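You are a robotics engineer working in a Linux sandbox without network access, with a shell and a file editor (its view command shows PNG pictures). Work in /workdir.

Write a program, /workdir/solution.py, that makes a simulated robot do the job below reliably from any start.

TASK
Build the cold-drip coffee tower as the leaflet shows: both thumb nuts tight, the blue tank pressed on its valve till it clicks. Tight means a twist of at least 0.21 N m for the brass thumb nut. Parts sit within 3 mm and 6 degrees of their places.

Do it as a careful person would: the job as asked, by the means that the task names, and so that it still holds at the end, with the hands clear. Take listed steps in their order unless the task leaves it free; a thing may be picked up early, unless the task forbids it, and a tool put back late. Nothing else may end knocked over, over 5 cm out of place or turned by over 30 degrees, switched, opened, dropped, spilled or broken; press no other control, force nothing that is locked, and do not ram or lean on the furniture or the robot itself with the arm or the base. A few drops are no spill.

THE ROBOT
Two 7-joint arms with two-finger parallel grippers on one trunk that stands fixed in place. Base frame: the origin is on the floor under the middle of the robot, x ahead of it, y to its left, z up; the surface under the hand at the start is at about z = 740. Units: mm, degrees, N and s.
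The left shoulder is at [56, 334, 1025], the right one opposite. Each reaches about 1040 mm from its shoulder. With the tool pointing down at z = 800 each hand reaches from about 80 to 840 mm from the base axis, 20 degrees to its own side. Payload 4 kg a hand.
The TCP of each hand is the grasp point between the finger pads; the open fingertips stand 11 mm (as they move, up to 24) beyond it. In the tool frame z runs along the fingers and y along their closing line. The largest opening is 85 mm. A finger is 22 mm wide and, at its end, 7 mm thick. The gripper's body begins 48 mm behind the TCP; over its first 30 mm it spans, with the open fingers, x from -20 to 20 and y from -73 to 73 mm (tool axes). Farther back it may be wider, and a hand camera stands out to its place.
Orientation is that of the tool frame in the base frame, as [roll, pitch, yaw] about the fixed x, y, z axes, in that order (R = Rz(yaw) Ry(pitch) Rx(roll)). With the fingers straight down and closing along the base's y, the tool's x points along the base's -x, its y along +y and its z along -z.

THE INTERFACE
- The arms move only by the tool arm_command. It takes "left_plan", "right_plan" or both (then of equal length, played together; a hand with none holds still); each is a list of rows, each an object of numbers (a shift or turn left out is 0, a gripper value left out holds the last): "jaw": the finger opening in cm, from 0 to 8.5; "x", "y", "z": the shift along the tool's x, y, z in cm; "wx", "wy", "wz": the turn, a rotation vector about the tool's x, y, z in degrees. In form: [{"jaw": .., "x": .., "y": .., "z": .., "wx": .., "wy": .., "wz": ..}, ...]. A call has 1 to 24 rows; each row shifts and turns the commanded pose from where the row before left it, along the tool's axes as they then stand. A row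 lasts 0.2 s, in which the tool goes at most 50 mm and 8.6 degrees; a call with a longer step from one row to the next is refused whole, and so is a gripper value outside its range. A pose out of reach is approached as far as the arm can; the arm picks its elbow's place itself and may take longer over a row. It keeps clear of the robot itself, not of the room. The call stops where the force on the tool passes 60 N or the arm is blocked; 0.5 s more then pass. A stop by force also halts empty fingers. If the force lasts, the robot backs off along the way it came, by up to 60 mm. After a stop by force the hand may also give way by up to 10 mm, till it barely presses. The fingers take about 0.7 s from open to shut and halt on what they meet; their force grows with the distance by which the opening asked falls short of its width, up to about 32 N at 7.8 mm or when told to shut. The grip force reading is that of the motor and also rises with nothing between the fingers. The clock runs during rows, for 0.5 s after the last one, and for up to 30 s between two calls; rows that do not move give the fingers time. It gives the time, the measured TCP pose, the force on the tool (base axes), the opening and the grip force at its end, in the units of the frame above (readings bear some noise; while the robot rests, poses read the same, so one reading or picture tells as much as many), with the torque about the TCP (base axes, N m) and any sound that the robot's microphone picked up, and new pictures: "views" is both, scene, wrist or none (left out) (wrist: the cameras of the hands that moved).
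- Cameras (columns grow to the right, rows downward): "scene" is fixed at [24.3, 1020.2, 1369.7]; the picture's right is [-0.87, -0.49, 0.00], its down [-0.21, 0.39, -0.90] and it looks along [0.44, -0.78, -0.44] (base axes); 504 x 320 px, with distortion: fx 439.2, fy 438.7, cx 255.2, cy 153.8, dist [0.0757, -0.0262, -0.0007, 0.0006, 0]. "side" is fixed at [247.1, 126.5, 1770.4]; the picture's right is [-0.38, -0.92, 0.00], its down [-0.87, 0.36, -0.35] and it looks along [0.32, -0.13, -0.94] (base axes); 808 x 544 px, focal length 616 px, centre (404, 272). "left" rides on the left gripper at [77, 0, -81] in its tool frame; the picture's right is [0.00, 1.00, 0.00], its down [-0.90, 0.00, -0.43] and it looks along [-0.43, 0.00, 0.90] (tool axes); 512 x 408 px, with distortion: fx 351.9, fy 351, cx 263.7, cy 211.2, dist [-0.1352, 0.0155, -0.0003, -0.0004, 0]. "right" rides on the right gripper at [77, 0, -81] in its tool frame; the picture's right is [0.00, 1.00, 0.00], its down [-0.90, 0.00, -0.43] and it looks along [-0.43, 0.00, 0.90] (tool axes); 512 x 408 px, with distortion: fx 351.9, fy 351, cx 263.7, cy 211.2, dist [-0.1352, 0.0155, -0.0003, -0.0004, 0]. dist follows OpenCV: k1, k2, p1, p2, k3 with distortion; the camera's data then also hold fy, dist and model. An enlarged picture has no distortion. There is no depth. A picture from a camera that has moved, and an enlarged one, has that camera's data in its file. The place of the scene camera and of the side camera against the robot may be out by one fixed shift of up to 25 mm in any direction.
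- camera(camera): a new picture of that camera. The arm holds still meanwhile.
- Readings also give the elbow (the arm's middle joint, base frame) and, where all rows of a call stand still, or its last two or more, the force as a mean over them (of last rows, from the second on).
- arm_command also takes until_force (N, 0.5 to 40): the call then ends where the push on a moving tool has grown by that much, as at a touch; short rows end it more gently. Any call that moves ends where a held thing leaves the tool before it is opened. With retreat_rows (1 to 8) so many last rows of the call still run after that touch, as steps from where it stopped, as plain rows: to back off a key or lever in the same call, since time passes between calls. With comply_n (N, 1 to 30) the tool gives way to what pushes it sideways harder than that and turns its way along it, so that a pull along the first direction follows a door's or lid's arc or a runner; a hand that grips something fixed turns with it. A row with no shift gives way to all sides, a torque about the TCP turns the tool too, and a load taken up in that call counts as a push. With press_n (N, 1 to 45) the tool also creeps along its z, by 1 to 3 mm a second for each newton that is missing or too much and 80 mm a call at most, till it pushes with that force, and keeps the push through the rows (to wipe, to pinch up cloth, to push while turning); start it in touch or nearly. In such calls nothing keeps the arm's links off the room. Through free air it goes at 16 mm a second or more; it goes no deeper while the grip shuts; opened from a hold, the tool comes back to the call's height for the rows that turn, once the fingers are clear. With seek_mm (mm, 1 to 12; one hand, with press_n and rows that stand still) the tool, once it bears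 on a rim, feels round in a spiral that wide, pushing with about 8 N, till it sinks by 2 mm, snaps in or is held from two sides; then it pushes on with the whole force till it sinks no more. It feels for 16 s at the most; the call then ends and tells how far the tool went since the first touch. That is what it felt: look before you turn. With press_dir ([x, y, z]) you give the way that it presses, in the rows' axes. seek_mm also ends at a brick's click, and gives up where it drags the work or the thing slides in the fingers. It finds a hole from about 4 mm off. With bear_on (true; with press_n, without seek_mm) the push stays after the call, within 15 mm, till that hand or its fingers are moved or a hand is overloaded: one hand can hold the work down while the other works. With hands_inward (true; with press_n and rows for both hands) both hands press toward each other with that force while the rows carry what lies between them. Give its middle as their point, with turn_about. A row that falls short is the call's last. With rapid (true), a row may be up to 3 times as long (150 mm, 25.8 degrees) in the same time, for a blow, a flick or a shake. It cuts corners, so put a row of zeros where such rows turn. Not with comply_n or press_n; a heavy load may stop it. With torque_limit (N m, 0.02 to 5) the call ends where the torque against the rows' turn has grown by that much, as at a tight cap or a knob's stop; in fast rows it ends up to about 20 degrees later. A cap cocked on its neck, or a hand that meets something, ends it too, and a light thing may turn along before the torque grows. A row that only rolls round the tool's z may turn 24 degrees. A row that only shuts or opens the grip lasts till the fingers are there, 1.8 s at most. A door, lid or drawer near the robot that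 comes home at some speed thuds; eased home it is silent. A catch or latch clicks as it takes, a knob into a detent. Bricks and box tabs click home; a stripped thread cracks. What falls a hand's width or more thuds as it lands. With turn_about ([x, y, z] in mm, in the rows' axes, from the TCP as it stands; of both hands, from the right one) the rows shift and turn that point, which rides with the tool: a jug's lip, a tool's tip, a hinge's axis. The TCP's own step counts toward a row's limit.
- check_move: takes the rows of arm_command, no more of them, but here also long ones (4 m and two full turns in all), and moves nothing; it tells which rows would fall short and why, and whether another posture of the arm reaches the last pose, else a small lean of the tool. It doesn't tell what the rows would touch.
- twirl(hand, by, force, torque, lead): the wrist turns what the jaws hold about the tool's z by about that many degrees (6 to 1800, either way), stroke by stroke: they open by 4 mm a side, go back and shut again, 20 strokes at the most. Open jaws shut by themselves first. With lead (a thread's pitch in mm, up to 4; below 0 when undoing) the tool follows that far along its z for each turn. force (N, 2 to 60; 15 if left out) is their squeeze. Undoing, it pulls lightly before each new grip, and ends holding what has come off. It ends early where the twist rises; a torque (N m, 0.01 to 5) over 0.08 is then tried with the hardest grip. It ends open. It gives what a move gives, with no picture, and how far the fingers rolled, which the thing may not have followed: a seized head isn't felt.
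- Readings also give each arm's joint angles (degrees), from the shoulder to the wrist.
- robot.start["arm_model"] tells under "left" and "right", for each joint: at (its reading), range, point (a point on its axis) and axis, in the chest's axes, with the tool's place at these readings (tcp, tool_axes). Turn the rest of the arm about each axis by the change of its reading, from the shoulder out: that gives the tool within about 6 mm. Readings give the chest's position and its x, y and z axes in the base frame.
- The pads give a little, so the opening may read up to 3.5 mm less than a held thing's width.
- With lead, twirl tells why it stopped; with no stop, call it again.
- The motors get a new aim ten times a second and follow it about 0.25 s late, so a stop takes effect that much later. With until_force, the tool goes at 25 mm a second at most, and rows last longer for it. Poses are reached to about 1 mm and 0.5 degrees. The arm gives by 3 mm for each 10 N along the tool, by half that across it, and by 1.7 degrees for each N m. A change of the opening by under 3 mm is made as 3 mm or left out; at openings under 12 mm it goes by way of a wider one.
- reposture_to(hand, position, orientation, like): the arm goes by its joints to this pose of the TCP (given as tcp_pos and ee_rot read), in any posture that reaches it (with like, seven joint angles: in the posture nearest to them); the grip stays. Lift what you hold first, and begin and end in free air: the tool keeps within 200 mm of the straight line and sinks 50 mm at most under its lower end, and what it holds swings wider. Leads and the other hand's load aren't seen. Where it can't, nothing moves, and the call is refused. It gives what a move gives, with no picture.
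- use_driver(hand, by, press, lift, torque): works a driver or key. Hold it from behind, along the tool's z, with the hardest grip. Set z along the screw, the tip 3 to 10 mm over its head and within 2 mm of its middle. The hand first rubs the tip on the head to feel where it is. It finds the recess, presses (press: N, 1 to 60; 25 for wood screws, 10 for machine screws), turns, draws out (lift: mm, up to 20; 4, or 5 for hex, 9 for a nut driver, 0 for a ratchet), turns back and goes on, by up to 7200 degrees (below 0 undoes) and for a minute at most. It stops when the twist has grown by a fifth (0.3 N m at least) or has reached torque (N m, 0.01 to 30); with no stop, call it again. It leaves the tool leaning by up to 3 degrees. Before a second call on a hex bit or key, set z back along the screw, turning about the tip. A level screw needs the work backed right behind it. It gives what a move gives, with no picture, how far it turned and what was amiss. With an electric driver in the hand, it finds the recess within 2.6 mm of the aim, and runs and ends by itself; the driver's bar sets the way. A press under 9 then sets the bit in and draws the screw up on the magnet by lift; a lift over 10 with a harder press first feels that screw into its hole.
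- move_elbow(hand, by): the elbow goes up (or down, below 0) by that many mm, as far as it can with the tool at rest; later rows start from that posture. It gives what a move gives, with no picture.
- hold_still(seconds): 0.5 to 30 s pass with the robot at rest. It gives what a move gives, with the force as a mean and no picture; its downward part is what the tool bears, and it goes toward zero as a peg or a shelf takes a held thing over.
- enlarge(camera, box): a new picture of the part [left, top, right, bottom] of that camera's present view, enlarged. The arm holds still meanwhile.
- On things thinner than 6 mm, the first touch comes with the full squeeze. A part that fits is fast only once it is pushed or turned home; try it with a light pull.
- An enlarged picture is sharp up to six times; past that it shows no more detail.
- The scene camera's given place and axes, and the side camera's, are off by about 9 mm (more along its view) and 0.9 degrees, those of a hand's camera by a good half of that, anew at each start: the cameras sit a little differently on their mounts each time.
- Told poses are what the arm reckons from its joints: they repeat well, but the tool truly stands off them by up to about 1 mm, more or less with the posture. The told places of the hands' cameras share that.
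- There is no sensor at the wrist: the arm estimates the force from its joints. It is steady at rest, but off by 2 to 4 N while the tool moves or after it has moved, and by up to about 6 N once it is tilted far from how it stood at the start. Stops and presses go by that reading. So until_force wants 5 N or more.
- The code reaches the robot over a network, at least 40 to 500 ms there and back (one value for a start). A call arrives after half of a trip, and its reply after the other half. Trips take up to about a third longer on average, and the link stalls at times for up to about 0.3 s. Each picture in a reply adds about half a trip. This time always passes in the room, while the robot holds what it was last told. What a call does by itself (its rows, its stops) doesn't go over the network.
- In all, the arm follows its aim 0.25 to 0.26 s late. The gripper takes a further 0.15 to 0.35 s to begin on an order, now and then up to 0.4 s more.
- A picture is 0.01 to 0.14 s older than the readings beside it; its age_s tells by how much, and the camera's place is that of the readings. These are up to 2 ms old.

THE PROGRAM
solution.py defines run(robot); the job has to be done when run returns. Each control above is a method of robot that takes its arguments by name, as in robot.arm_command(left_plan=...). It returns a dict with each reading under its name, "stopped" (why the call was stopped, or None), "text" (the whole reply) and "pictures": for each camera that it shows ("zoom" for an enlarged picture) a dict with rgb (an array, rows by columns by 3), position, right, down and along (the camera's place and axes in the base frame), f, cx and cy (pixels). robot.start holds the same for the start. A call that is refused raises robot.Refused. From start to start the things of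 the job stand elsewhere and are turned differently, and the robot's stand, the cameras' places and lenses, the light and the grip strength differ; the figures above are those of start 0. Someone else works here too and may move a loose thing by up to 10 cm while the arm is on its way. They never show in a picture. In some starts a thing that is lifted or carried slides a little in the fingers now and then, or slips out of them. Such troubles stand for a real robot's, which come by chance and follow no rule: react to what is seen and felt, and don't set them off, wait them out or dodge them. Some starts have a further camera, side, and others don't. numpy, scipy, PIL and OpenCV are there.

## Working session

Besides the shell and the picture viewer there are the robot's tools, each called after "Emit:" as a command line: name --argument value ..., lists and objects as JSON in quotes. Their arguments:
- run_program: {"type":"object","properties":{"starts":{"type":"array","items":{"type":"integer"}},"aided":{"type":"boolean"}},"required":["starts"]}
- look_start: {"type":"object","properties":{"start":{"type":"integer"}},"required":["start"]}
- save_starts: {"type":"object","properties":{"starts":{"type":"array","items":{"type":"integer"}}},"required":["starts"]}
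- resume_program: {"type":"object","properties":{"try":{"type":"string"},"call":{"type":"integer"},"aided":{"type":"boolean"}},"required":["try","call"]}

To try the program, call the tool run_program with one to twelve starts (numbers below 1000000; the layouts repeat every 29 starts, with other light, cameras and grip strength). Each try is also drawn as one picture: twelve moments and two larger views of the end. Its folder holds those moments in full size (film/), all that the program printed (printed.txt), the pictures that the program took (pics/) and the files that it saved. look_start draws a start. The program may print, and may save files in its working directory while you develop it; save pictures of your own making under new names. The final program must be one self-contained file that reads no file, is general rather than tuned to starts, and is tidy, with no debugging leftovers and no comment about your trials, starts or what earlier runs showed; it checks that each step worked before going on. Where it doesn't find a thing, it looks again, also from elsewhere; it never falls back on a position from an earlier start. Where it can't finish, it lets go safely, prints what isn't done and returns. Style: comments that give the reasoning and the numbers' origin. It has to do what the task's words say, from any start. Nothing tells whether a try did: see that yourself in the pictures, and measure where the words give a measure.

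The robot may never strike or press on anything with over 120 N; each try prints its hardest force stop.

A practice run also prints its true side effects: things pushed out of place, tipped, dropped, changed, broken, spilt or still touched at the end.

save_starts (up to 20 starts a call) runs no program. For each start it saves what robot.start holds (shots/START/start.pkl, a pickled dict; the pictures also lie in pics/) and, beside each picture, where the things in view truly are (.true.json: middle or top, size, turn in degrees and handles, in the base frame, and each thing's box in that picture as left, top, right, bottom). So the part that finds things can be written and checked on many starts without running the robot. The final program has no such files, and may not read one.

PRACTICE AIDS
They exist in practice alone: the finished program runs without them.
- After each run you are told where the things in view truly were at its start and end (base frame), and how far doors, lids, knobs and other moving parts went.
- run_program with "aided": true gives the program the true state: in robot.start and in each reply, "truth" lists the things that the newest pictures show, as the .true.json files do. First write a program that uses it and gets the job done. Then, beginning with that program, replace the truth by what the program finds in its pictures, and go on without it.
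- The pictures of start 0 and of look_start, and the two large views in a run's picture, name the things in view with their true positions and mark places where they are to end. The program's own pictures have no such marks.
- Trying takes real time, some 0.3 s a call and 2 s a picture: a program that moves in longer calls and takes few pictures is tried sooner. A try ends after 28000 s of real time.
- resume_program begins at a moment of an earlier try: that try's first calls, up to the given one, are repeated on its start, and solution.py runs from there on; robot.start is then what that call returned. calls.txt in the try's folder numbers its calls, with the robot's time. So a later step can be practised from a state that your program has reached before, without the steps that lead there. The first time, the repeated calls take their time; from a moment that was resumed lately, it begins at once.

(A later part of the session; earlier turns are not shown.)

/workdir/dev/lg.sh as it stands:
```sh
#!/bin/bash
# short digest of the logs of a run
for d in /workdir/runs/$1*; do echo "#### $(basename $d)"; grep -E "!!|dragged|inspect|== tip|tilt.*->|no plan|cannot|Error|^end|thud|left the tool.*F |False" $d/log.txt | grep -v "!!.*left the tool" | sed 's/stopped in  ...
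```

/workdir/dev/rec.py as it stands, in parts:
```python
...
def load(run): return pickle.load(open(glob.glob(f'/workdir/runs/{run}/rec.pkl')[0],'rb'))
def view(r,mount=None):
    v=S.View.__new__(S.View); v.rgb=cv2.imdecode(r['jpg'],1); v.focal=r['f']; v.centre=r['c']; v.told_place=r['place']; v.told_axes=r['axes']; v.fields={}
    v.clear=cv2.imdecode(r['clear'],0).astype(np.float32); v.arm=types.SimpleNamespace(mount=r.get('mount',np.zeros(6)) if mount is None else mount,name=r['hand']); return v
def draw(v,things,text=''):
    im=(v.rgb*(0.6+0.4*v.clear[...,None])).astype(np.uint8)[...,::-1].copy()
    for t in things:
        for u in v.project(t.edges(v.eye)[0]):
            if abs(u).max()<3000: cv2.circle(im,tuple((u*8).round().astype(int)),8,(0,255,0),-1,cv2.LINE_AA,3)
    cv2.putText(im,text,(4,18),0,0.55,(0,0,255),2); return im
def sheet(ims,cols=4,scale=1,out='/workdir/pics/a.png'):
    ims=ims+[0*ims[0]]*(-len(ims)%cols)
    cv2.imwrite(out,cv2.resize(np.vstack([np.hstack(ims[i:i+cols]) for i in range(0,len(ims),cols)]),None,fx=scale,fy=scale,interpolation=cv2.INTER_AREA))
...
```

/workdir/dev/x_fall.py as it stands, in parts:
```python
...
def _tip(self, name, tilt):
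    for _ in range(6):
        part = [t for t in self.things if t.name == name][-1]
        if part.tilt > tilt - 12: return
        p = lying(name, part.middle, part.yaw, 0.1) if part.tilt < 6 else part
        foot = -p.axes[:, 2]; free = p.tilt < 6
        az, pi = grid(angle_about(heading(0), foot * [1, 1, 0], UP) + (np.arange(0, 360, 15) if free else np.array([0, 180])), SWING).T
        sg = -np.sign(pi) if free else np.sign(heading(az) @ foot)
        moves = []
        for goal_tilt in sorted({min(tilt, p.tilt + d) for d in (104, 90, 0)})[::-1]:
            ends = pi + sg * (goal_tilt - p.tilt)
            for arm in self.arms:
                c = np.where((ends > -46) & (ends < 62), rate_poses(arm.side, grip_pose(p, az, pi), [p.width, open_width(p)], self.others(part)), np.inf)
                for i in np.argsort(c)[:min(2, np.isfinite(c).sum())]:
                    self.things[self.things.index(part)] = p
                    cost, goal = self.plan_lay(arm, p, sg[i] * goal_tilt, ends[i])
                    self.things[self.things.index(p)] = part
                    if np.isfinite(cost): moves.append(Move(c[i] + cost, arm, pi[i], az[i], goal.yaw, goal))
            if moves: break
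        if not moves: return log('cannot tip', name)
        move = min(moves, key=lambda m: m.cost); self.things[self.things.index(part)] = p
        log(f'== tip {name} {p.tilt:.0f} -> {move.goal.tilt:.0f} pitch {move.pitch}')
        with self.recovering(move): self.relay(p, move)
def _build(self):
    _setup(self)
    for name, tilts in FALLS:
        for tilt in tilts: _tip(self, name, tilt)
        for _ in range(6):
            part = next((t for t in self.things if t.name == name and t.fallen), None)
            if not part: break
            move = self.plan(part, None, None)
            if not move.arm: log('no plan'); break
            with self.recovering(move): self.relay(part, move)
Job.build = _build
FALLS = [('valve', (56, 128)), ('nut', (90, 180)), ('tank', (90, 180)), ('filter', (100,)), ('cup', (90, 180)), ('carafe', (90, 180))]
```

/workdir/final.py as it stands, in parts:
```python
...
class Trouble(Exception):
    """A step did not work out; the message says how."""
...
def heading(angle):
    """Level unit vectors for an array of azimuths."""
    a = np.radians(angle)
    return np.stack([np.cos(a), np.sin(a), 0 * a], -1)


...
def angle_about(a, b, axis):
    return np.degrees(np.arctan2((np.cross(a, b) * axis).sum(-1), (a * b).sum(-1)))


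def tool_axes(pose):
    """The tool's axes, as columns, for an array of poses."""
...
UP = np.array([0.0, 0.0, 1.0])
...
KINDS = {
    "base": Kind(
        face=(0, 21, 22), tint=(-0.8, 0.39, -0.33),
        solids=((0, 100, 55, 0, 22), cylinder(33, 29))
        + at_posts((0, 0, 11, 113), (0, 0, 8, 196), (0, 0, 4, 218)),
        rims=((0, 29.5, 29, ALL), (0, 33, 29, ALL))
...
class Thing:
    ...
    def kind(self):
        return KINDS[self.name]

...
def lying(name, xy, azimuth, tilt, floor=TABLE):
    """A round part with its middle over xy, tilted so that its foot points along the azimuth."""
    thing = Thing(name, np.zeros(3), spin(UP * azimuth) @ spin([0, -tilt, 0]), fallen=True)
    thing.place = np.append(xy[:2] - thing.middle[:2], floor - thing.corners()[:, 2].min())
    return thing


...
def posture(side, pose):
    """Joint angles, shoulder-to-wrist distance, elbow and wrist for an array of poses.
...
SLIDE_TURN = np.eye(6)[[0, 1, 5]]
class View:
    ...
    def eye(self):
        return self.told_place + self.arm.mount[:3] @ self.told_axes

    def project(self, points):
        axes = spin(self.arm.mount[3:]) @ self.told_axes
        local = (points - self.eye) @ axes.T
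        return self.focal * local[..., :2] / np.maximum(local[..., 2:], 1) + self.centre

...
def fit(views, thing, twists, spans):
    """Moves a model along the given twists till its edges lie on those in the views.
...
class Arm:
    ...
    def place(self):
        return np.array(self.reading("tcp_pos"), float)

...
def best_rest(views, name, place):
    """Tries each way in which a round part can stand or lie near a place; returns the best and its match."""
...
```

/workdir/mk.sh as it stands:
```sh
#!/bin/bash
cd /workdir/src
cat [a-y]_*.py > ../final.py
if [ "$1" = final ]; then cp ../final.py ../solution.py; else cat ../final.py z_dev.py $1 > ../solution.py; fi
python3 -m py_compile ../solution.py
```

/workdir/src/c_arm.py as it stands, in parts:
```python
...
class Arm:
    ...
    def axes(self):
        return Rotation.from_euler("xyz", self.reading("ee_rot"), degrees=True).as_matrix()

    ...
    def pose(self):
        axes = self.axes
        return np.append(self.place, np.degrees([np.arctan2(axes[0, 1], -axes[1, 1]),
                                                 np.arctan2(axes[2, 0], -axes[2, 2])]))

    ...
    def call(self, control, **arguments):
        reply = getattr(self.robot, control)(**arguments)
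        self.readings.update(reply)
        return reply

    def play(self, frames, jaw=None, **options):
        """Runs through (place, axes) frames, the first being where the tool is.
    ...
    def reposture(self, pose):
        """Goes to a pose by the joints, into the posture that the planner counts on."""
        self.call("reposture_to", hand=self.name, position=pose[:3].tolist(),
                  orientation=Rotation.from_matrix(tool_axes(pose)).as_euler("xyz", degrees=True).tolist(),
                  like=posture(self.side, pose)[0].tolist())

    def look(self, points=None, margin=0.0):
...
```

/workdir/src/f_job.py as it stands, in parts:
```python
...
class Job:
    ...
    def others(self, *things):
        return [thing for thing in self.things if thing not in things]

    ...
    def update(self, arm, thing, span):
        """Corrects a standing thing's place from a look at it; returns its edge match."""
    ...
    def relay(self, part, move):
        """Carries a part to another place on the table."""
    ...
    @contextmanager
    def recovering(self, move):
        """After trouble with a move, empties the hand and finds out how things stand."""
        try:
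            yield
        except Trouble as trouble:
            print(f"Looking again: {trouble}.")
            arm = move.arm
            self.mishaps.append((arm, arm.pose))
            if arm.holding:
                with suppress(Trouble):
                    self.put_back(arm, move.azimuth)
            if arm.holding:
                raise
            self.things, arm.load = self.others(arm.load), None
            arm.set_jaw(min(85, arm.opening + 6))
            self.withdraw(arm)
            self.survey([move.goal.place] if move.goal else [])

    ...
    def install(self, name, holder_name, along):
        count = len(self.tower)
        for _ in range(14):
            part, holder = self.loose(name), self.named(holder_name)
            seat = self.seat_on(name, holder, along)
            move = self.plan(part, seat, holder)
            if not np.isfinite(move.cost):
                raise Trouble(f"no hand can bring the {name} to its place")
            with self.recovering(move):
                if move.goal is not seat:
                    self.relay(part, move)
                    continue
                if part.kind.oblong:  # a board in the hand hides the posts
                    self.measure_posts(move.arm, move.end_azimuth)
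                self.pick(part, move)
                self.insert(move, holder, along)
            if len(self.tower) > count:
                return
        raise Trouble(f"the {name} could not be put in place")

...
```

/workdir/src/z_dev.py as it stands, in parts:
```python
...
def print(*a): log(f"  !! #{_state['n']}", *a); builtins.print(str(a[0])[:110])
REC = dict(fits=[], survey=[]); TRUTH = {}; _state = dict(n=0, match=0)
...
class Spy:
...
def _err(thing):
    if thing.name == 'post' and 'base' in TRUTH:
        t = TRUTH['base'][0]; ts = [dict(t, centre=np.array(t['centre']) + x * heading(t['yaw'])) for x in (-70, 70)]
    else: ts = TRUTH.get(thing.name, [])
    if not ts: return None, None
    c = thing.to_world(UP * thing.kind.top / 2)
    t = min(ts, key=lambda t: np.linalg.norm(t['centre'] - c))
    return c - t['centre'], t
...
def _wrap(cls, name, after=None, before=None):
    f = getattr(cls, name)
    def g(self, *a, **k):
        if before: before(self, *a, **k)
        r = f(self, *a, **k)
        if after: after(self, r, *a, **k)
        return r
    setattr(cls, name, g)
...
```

```bash
cd /workdir && dev/lg.sh 021 130
```

```text
#### 021_start0
== tip valve 0 -> 56 pitch 20.0
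  #117 inspect valve at [ 560. -240.  740.] m=1.01 tilt 56 low -1.4 err [ 1.7  0.1 -0.9] tilt 57
== tip valve 56 -> 128 pitch -20.0
  #147 inspect valve at [ 600. -220.  740.] m=0.68 tilt 52 low -1.7 err [ 4.1 -4.2 -2.5] tilt 127
== tip valve 52 -> 128 pitch -28.0
  !! #158 the valve is not where it should be.
  #186 inspect valve at [ 608. -223.  740.] m=0.77 tilt 125 low -1.2 err [ 0.9 -0.7  0.3] tilt 127
  plan valve at [ 594. -206.] right pitch 28.0 az 119->120 cost 20.4 RELAY [ 571. -265.] tilt 125->56
  #221 inspect valve at [ 580. -280.  740.] m=0.74 tilt 57 low -1.0 err [ 0.4  0.3 -0.5] tilt 57
  plan valve at [ 571. -264.] right pitch -44.0 az 300->30 cost 7.8 RELAY [ 580. -260.] tilt 57->0
  #255 inspect valve at [ 580. -260.  740.] m=1.25 tilt 0 low -0.8 err [ 0.8  0.2 -0.8] tilt 0
== tip nut 0 -> 90 pitch -28.0
  #295 inspect nut at [ 400. -100.  740.] m=0.95 tilt 91 low 0.6 err [ 0.5 -0.9  0.4] tilt 90
== tip nut 91 -> 180 pitch -36.0
  #329 inspect nut at [ 500. -200.  740.] m=1.42 tilt 1 low -4.0 err [ 1.2 -0.1 -3.8] tilt 180
== tip nut 0 -> 104 pitch -44.0
  !! #336 the nut is not where it should be.
== tip nut 0 -> 104 pitch -44.0
  !! #363 the nut is not where it should be.
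== tip nut 0 -> 104 pitch -44.0
  !! #390 the nut is not where it should be.
== tip nut 0 -> 104 pitch -44.0
  !! #419 the nut is not where it should be.
== tip nut 0 -> 104 pitch -44.0
  !! #448 the nut is not where it should be.
== tip tank 0 -> 90 pitch -28.0
  !! #489 the tank is not seen clearly in the fingers.
== tip tank 0 -> 90 pitch -28.0
  #554 inspect tank at [660. 160. 740.] m=1.21 tilt 89 low -0.9 err [-0.2  0.1 -0.9] tilt 90
== tip tank 89 -> 180 pitch -36.0
  #591 inspect tank at [660. 160. 740.] m=1.74 tilt 0 low -0.8 err [-0.3  0.9 -0.7] tilt 0
== tip tank 0 -> 104 pitch -44.0
  #631 inspect tank at [660. 160. 740.] m=1.40 tilt 89 low -0.5 err [-0.3  0.2 -0.6] tilt 90
== tip tank 89 -> 180 pitch -36.0
  #669 inspect tank at [660. 160. 740.] m=1.97 tilt 180 low -1.2 err [-0.   1.2 -1.2] tilt 179
  plan tank at [660. 162.] left pitch -44.0 az 480->-120 cost 21.4 RELAY [516. 189.] tilt 180->90
  File "solution.py", line 1145, in inspect
end 708 1344.8 {'nut': [([498.0, -201.0, 747.0], 180), ([417.0, -168.0, 747.0], 0)], 'tank': [([504.0, 159.0, 769.0], 90)]}
    #97 hold valve m=1.22/1.07 d=[-1.1  1.7  1. ] a=[-0.  -0.2  0. ] err [ 1.3  1.6 -0.8] tilt 56
    #199 hold valve m=1.14/0.76 d=[-1.   0.2 -0.2] a=[-0.   3.6 -0. ] err [ 1.2 -1.2  0.3] tilt 59
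    #271 hold nut m=0.92/0.95 d=[ 1.2 -0.7  1.8] a=[-0.  -0.4 -0. ] err [ 1.3  1.  -1. ] tilt 90
    #649 hold tank m=2.12/1.22 d=[ 1.2 -0.4 -1.2] a=[ 0.   0.9 -0. ] err [-1.1 -2.1 -2.3] tilt 179
```

```bash
cd /workdir/dev && cat > t15.py <<'EOF'
from rec import *
import sys
def hyps(views,name,place):
    guesses=[S.lying(name,place,az,t,place[2]) for t in (0,*S.KINDS[name].rests) for az in (range(0,360,20) if t%180 else [0])]
    fits=sorted((S.fit(views,g,S.SLIDE,[24,24]) for g in guesses),key=lambda f:-f[1])
    return fits
if __name__=='__main__':
  ims=[]
  for a in sys.argv[1:]:
    run,ns=a.split(':'); R=load(run)
    for r in R['inspect']:
        if str(r['n']) not in ns.split(','): continue
        vs=[view(v) for v in r['views']]; t,m=S.best_rest(vs,r['name'],r['place'])
        f=hyps(vs,r['name'],r['place']); print(r['n'],r['truth']['tilt'],[(round(t.tilt),round(t.yaw),round(float(m),2)) for t,m in f[:7]])
        for v in vs:
            im=draw(v,[t]); u=v.project(t.middle); h=int(v.focal/np.linalg.norm(v.eye-t.middle)*(t.kind.radius+14))
            ims.append(cv2.resize(cv2.getRectSubPix(im,(2*h,2*h),tuple(map(float,u))),(260,260)))
  sheet(ims,6,1)
EOF
OMP_NUM_THREADS=1 python3 t15.py 021_start0:147,329,554,631
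```

```text
147 127 [(128, 120, 0.58), (56, -60, 0.54), (128, 140, 0.35), (56, -40, 0.31), (0, 0, 0.3), (56, 20, 0.29), (180, 0, 0.28)]
329 180 [(180, 0, 0.97), (0, 0, 0.78), (90, -80, 0.27), (90, -120, 0.24), (90, 120, 0.24), (90, 140, 0.24), (90, 100, 0.24)]
554 90 [(90, -80, 0.39), (90, 0, 0.38), (90, 180, 0.35), (90, 100, 0.31), (90, -100, 0.27), (90, 80, 0.26), (0, 0, 0.21)]
631 90 [(90, -100, 0.36), (90, 180, 0.35), (90, 0, 0.35), (90, 80, 0.34), (90, -80, 0.31), (90, 100, 0.26), (90, 160, 0.21)]
```

View /workdir/pics/a.png

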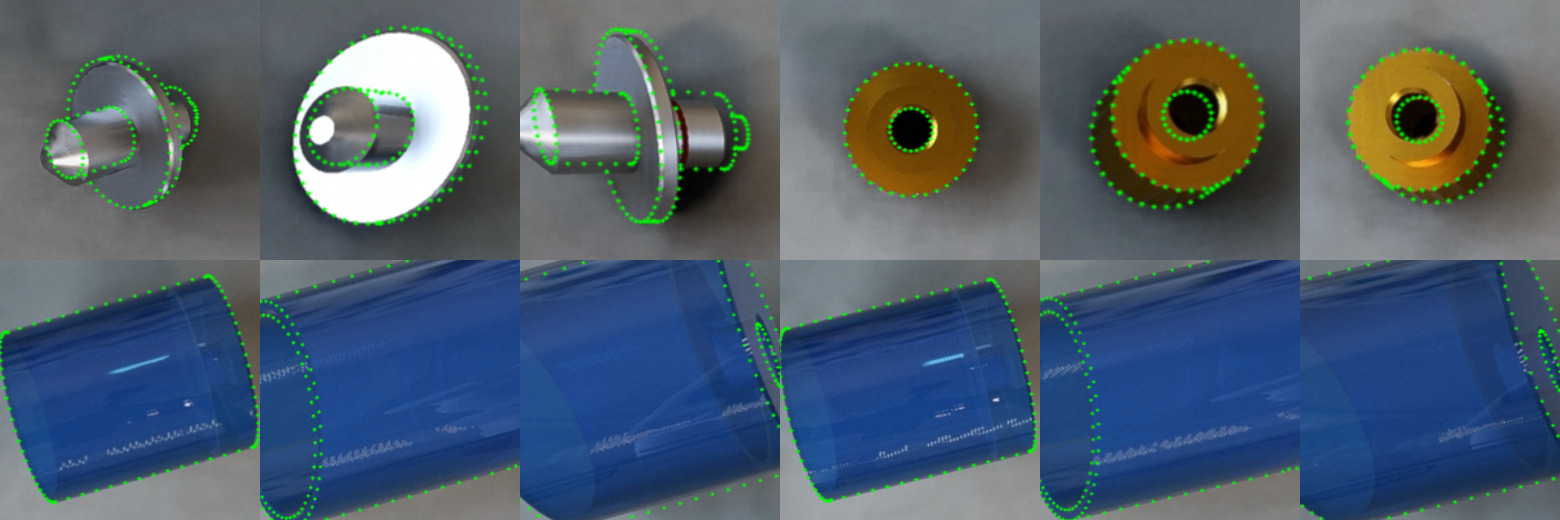

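```bash
cd /workdir && python3 - <<'EOF'
def rep(a,b,n=1):
    global s
    assert s.count(a)>=1,a
    s=s.replace(a,b) if n==0 else s.replace(a,b,n)
p='src/c_arm.py'; s=open(p).read()
rep('''        reply = getattr(self.robot, control)(**arguments)
''','''        try:
            reply = getattr(self.robot, control)(**arguments)
        except self.robot.Refused as refusal:
            raise Trouble(f"the {self.name} arm refused a move: {refusal}") from None
''')
rep('''        """Goes to a pose by the joints, into the posture that the planner counts on."""
        self.call("reposture_to", hand=self.name, position=pose[:3].tolist(),
                  orientation=Rotation.from_matrix(tool_axes(pose)).as_euler("xyz", degrees=True).tolist(),
                  like=posture(self.side, pose)[0].tolist())
''','''        """Goes to a pose by the joints, into the posture that the planner counts on, if there is a way."""
        angles = Rotation.from_matrix(tool_axes(pose)).as_euler("xyz", degrees=True)
        with suppress(Trouble):
            self.call("reposture_to", hand=self.name, position=pose[:3].tolist(), orientation=angles.tolist(),
                      like=posture(self.side, pose)[0].tolist())
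''')
open(p,'w').write(s)
p='src/f_job.py'; s=open(p).read()
rep("def recovering(self, move):","def recovering(self, part, move):")
rep("self.things, arm.load = self.others(arm.load), None","self.things, arm.load = self.others(part), None")
rep("with self.recovering(move):\n                if move.goal","with self.recovering(part, move):\n                if move.goal")
rep("with self.recovering(move):\n                if blockers","with self.recovering(blockers[0] if blockers else None, move):\n                if blockers")
open(p,'w').write(s)
p='dev/x_fall.py'; s=open(p).read()
rep("self.recovering(move): self.relay(p,","self.recovering(p, move): self.relay(p,")
rep("self.recovering(move): self.relay(part,","self.recovering(part, move): self.relay(part,")
s=s[:s.index("FALLS = [")]+'''FALLS = [('valve', (56, 128)), ('nut', (90, 180)), ('tank', (90, 180)), ('filter', (100,)), ('cup', (90, 180)), ('carafe', (90, 180)), ('lid', (104,)), ('funnel', (104,)), ('spreader', (104,))]
_wrap(Job, 'relay', before=lambda s, part, move: _state.update(goal=move.goal))
_br2 = best_rest
def best_rest(views, name, place):
    t, m = _br2(views, name, place); tr = _err(Thing(name, place, np.eye(3)))[1]; g = _state.get('goal')
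    if g is None or g.name != name: return t, m
    foot = -g.axes[:, 2]
    guess = lying(name, np.array(tr['centre']), angle_about(heading(0), foot * [1, 1, 0], UP), tr['tilt'])
    t2, m2 = fit(views, guess, SLIDE_TURN, [3, 3, 35]); t2, m2 = fit(views, t2, SLIDE_TURN, [2, 2, 5])
    REC['inspect'][-1]['label'] = (t2.place, t2.axes, m2)
    return t2, max(m2, 0.51)
'''
open(p,'w').write(s)
EOF
./mk.sh ../dev/x_fall.py; grep -B12 "^Traceback" runs/021_start0/log.txt | grep -E "route|repos" | cut -c1-170 | tail -4
```

```text
    #702 reposture left elbow off [-4. 14. -4.]
    #706 route left miss [-1.  1.  0. -0.  0.] joints [ 14.  22.  18. 142.  66. -18. -45.] off [ 40.  -3.  53.   1. -75. -28.  77.]
    #708 route left miss [-1. -1.  1.  0.  0.] joints [  28.   23.   79.   87.  158.  -88. -145.] off [  88.    8.  126.    2.  147. -172. -143.]
    #708 reposture left elbow off [ 101. -170.  -21.]
```

Emit:
run_program --starts '[7,40]' --aided true

```text
start 7: the program ran to its end; ended at 5748 s after 2615 calls; force stops 0; side effects: none; picture: runs/022_start7/film.png
truly, at the start (base frame, mm): tower base middle [472.0, -130.0, 849.0], turned 3.0 degrees; clear carafe middle [571.0, -12.0, 770.0], turned -58.0 degrees; black funnel middle [468.0, 106.0, 748.0], turned -19.0 degrees; dark shelf board middle [712.0, -62.0, 746.0], turned 57.0 degrees; amber grounds cup middle [617.0, 88.0, 767.0], turned -118.0 degrees; mesh filter middle [469.0, 215.0, 761.0], turned -2.0 degrees; white drip spreader middle [498.0, 307.0, 747.0], turned -144.0 degrees; pale shelf board middle [501.0, -335.0, 746.0], turned 83.0 degrees; steel drip valve middle [713.0, -341.0, 761.0], turned -86.0 degrees; wooden tank lid middle [575.0, -520.0, 752.0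], turned 107.0 degrees; brass thumb nut middle [375.0, -246.0, 747.0], turned -1.0 degrees; brass thumb nut middle [387.0, -308.0, 747.0], turned -94.0 degrees; blue water tank middle [632.0, -242.0, 773.0], turned 71.0 degrees
truly, at the end (base frame, mm): tower base middle [472.0, -130.0, 849.0], turned 3.0 degrees; clear carafe middle [679.0, -12.0, 769.0], turned 153.0 degrees; black funnel middle [506.0, -15.0, 748.0], turned -116.0 degrees; dark shelf board middle [712.0, -62.0, 746.0], turned 57.0 degrees; amber grounds cup middle [600.0, 104.0, 767.0], turned -103.0 degrees; mesh filter middle [467.0, 192.0, 761.0], turned 163.0 degrees; white drip spreader middle [499.0, 305.0, 748.0], turned -150.0 degrees; pale shelf board middle [501.0, -335.0, 746.0], turned 83.0 degrees; steel drip valve middle [621.0, -376.0, 761.0], turned 99.0 degrees; wooden tank lid middle [541.0, -482.0, 753.0], turned -172.0 degrees; brass thumb nut middle [561.0, 182.0, 747.0], turned -165.0 degrees; brass thumb nut middle [387.0, -308.0, 747.0], turned -94.0 degrees; blue water tank middle [682.0, -240.0, 773.0], turned 38.0 degrees
Looking again: the right arm refused a move: row 3 steps farther than a row can; nothing moved.
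Looking again: the filter is not where it should be.
Looking again: the filter is not where it should be.
Looking again: the filter is not where it should be.
Looking again: the filter is not where it should be.
Looking again: the fingers shut to 12.5 mm on the filter.
Looking again: the cup is not seen clearly in the fingers.
Looking again: the cup is not where it should be.
Looking again: the right arm stopped on its way up: stopped in row 6 (right hand): the held thing left the too
Looking again: the left arm stopped on its way: stopped in row 7 (left hand): the held thing left the tool; th
Looking again: the carafe is not where it should be.
Looking again: the carafe is not where it should be.
Looking again: the carafe is not where it should be.
Looking again: the carafe is not where it should be.
Looking again: the carafe is not where it should be.
Looking again: the lid did not meet the table.
Looking again: the lid is not where it should be.
Looking again: the lid is not where it should be.
Looking again: the lid is not where it should be.
Looking again: the lid is not where it should be.
Looking again: the lid is not where it should be.
Looking again: the spreader did not meet the table.
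<run_path>.Trouble: the lid cannot be found

start 40: the program ran to its end; ended at 4107 s after 2047 calls; force stops 0; side effects: none; picture: runs/022_start40/film.png
truly, at the start (base frame, mm): tower base middle [492.0, -81.0, 849.0], turned 84.0 degrees; clear carafe middle [504.0, 176.0, 770.0], turned -69.0 degrees; black funnel middle [500.0, 72.0, 748.0], turned 9.0 degrees; dark shelf board middle [669.0, 83.0, 746.0], turned 142.0 degrees; amber grounds cup middle [534.0, 277.0, 767.0], turned -123.0 degrees; mesh filter middle [709.0, -85.0, 761.0], turned -129.0 degrees; white drip spreader middle [666.0, 222.0, 747.0], turned -68.0 degrees; pale shelf board middle [692.0, -194.0, 746.0], turned 15.0 degrees; steel drip valve middle [521.0, -490.0, 761.0], turned 44.0 degrees; wooden tank lid middle [536.0, -249.0, 752.0], turned -157.0 degrees; brass thumb nut middle [554.0, -339.0, 747.0], turned 128.0 degrees; brass thumb nut middle [678.0, -378.0, 747.0], turned 52.0 degrees; blue water tank middle [834.0, -299.0, 773.0], turned -169.0 degrees
truly, at the end (base frame, mm): tower base middle [492.0, -81.0, 849.0], turned 84.0 degrees; clear carafe middle [661.0, -120.0, 770.0], turned 43.0 degrees; black funnel middle [543.0, 44.0, 748.0], turned 26.0 degrees; dark shelf board middle [668.0, 82.0, 746.0], turned 143.0 degrees; amber grounds cup middle [539.0, 241.0, 767.0], turned -64.0 degrees; mesh filter middle [612.0, -7.0, 761.0], turned -77.0 degrees; white drip spreader middle [680.0, 154.0, 748.0], turned 30.0 degrees; pale shelf board middle [692.0, -194.0, 746.0], turned 15.0 degrees; steel drip valve middle [622.0, -318.0, 761.0], turned -49.0 degrees; wooden tank lid middle [536.0, -249.0, 752.0], turned -157.0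 degrees; brass thumb nut middle [554.0, -339.0, 747.0], turned 128.0 degrees; brass thumb nut middle [621.0, -399.0, 747.0], turned 15.0 degrees; blue water tank middle [781.0, -280.0, 773.0], turned -125.0 degrees; leaflet middle [921.0, 22.0, 873.0], turned -95.0 degrees
Looking again: the valve is not where it should be.
Looking again: the valve is not where it should be.
Looking again: the valve is not where it should be.
Looking again: the valve is not where it should be.
Looking again: the valve is not where it should be.
Looking again: the valve is not where it should be.
Looking again: the lid is not where it should be.
Looking again: the lid is not where it should be.
Looking again: the lid is not where it should be.
Looking again: the lid is not where it should be.
Looking again: the lid is not where it should be.
Looking again: the lid is not where it should be.
Looking again: the funnel is not where it should be.
Looking again: the funnel is not where it should be.
Looking again: the funnel is not where it should be.
Looking again: the funnel is not where it should be.
Looking again: the spreader did not meet the table.
Looking again: the left arm refused a move: row 3 steps farther than a row can; nothing moved.
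```

```bash
cd /workdir && dev/lg.sh 022 130 | grep -vE "== tip|plan |inspect"
```

```text
#### 022_start40
  !! #121 the valve is not where it should be.
  !! #191 the valve is not where it should be.
  !! #256 the valve is not where it should be.
  !! #321 the valve is not where it should be.
  !! #385 the valve is not where it should be.
  !! #453 the valve is not where it should be.
  !! #1407 the lid is not where it should be.
  !! #1436 the lid is not where it should be.
  !! #1470 the lid is not where it should be.
  !! #1503 the lid is not where it should be.
  !! #1536 the lid is not where it should be.
  !! #1568 the lid is not where it should be.
  !! #1667 the funnel is not where it should be.
  !! #1697 the funnel is not where it should be.
  !! #1726 the funnel is not where it should be.
  !! #1755 the funnel is not where it should be.
  !! #1801 the spreader did not meet the table.
  !! #2003 the left arm refused a move: row 3 steps farther than a row can; nothing moved.
end 2038 4106.4 {}
    #95 hold valve m=1.38/0.78 d=[-3.1 -0.7  0.7] a=[ 0.  -1.5 -0. ] err [-1.  -0.8 -2.6] tilt 56
    #523 hold valve m=1.46/0.59 d=[-2.2  0.5  0.9] a=[-0.  -0.8  0. ] err [-1.4 -0.8 -0.2] tilt 0
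    #587 hold nut m=0.70/0.64 d=[-0.1 -0.2 -0.8] a=[-0.  -3.7 -0. ] err [-0.  -0.6 -0.7] tilt 179
    #956 hold filter m=0.87/0.65 d=[ 1.3 -0.5  0. ] a=[ 0. -1.  0.] err [ 0.7 -1.1 -4.2] tilt 100
    #1019 hold cup m=1.01/0.94 d=[-1.8 -0.6  2.4] a=[ 0.  -0.8  0. ] err [ 1.5 -1.1 -1.5] tilt 90
    #1209 hold cup m=1.39/0.76 d=[-0.7  0.3  0.5] a=[ 0.  -0.6 -0. ] err [2.  0.8 0.5] tilt 90
    #1319 hold carafe m=1.37/1.16 d=[ 1.  -1.5  0.5] a=[ 0.  -0.1  0. ] err [ 1.2 -1.2 -0.8] tilt 179
    #1615 hold funnel m=1.43/1.20 d=[-0.6 -0.2 -0.7] a=[-0.  -0.3  0. ] err [-1.1 -0.1 -2.4] tilt 104
    #1859 hold spreader m=1.15/0.97 d=[ 1.2 -0.7  0.9] a=[-0.  -1.4 -0. ] err [ 0.4 -2.3 -3.7] tilt 104
    #1895 hold spreader m=1.44/1.39 d=[ 2.2 -0.1 -1.1] a=[0.  0.1 0. ] err [ 2.3 -0.8  1.3] tilt 104
    #1934 hold spreader m=1.45/0.80 d=[ 1.1 -1.4  1.3] a=[ 0.  -0.6  0. ] err [ 1.7 -2.4 -1.3] tilt 104
#### 022_start7
  !! #372 the right arm refused a move: row 3 steps farther than a row can; nothing moved.
  !! #611 the filter is not where it should be.
  !! #648 the filter is not where it should be.
  !! #687 the filter is not where it should be.
  !! #725 the filter is not where it should be.
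  !! #774 the fingers shut to 12.5 mm on the filter.
  !! #959 the cup is not seen clearly in the fingers.
  !! #1027 the cup is not where it should be.
      #1382 ['hardest press of base, trunk or arm so far: 88 N', 'row 6 (right hand): SLIP'] [405.5, -21.4, 837.8] 0.0
      #1459 ['heard: thud', 'hardest press of base, trunk or arm so far: 88 N', 'row 7 (left hand): SLIP'] [464.3, 4.8, 872.7] 0.0
  !! #1515 the carafe is not where it should be.
  !! #1569 the carafe is not where it should be.
  !! #1622 the carafe is not where it should be.
  !! #1676 the carafe is not where it should be.
  !! #1731 the carafe is not where it should be.
  !! #1810 the lid did not meet the table.
  !! #1957 the lid is not where it should be.
  !! #2034 the lid is not where it should be.
  !! #2095 the lid is not where it should be.
  !! #2159 the lid is not where it should be.
  !! #2234 the lid is not where it should be.
  !! #2521 the spreader did not meet the table.
<run_path>.Trouble: the lid cannot be found
end 2608 5747.3 {'carafe': [([679.0, -12.0, 769.0], 90)], 'lid': [([541.0, -482.0, 753.0], 151)]}
    #122 hold valve m=1.33/0.69 d=[-0.8 -0.   3.1] a=[-0.   2.1  0. ] err [0.1 1.7 1. ] tilt 128
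    #216 hold nut m=1.09/1.12 d=[0.5 0.4 1. ] a=[-0.  -3.1  0. ] err [-0.9 -1.8  2.6] tilt 86
    #246 hold nut m=0.85/0.80 d=[ 2.8 -0.   0.1] a=[-0.   2.2  0. ] err [-0.8 -1.4  1.6] tilt 179
    #286 hold nut m=0.90/0.73 d=[ 1.5 -1.   2.4] a=[ 0.  -1.2 -0. ] err [-0.4 -3.1 -4.4] tilt 90
    #350 hold tank m=1.18/1.73 d=[-5.2 -0.7 -4.5] a=[ 0.  -4.3 -0. ] err [ 0.2 -0.6  2.7] tilt 90
    #486 hold tank m=2.00/1.52 d=[1.  1.8 2.7] a=[-0.  -1.5  0. ] err [ 0.2 -2.7 -1.4] tilt 104
    #823 hold filter m=0.91/0.59 d=[ 1.  -0.4 -0.6] a=[ 0.   3.6 -0. ] err [ 0.1  0.7 -3.1] tilt 100
    #864 hold filter m=1.16/1.05 d=[ 0.9 -0.6  2.7] a=[-0.   1.2  0. ] err [-1.1 -1.7  0.6] tilt 13
    #897 hold cup m=0.94/0.94 d=[-0.4  0.   2.8] a=[ 0.  -1.9  0. ] err [-0.1 -2.5 -2. ] tilt 88
    #924 hold cup m=0.74/0.91 d=[ 0.7 -0.1  2.6] a=[ 0.  -4.1 -0. ] err [-0.8 -2.3  4.6] tilt 82
    #1192 hold cup m=2.03/1.29 d=[4.6 0.  1.3] a=[-0.   1.7 -0. ] err [-0.3 -3.2 -0.3] tilt 0
    #1424 hold carafe m=1.88/1.15 d=[ 3.2 -1.1  0. ] a=[-0.  -0.9  0. ] err [-0.4 -2.6 -1. ] tilt 104
    #2311 hold funnel m=1.61/1.25 d=[1.3 0.  1.9] a=[ 0.  -0.2 -0. ] err [-1.2 -3.3 -1.3] tilt 104
    #2346 hold funnel m=1.18/0.89 d=[ 2.4 -0.4  1.4] a=[-0.  -0.8  0. ] err [-1.8 -2.9 -2.4] tilt 104
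    #2511 hold spreader m=0.63/0.62 d=[1.2 0.6 1.3] a=[-0.   3.6  0. ] err [-2.8 -1.4 -4.2] tilt 104
```

```bash
cd /workdir; ls; cat mk.sh; wc -l src/*.py dev/*; ls runs | tail -20
```

```text
__pycache__
dev
final.py
mk.sh
mont.py
mv.py
pics
runs
shots
show_truth.py
solution.py
src
start0
#!/bin/bash
cd /workdir/src
cat [a-y]_*.py > ../final.py
if [ "$1" = final ]; then cp ../final.py ../solution.py; else cat ../final.py z_dev.py $1 > ../solution.py; fi
python3 -m py_compile ../solution.py
   425 src/a_model.py
   173 src/b_vision.py
   164 src/c_arm.py
   140 src/d_plan.py
   112 src/e_find.py
   587 src/f_job.py
   104 src/z_dev.py
     3 dev/cal7.pkl
    34 dev/e1.py
    21 dev/e2.py
    44 dev/e3.py
    26 dev/e4.py
    36 dev/e5.py
    20 dev/e6.py
    14 dev/e7.py
     3 dev/lg.sh
    43 dev/lib0.py
   109 dev/lib1.py
    74 dev/meas.py
    48 dev/meas2.py
    33 dev/meas3.py
    25 dev/rec.py
    50 dev/sim.py
     6 dev/t1.py
    20 dev/t10.py
    14 dev/t11.py
    12 dev/t12.py
    29 dev/t13.py
    22 dev/t14.py
    18 dev/t15.py
    25 dev/t2.py
    11 dev/t3.py
    39 dev/t4.py
    16 dev/t5.py
     7 dev/t6.py
     3 dev/t7.py
     7 dev/t8.py
    17 dev/t9.py
     7 dev/tr.py
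    12 dev/x_dims.py
    54 dev/x_fall.py
    24 dev/x_prof.py
    13 dev/x_survey.py
  2644 total
015_start3
015_start5
016_start17
016_start3
016_start5
016_start6
017_start1
017_start14
017_start18
017_start32
017_start34
017_start35
017_start46
017_start9
018_start0
019_start0
020_start0
021_start0
022_start40
022_start7
```

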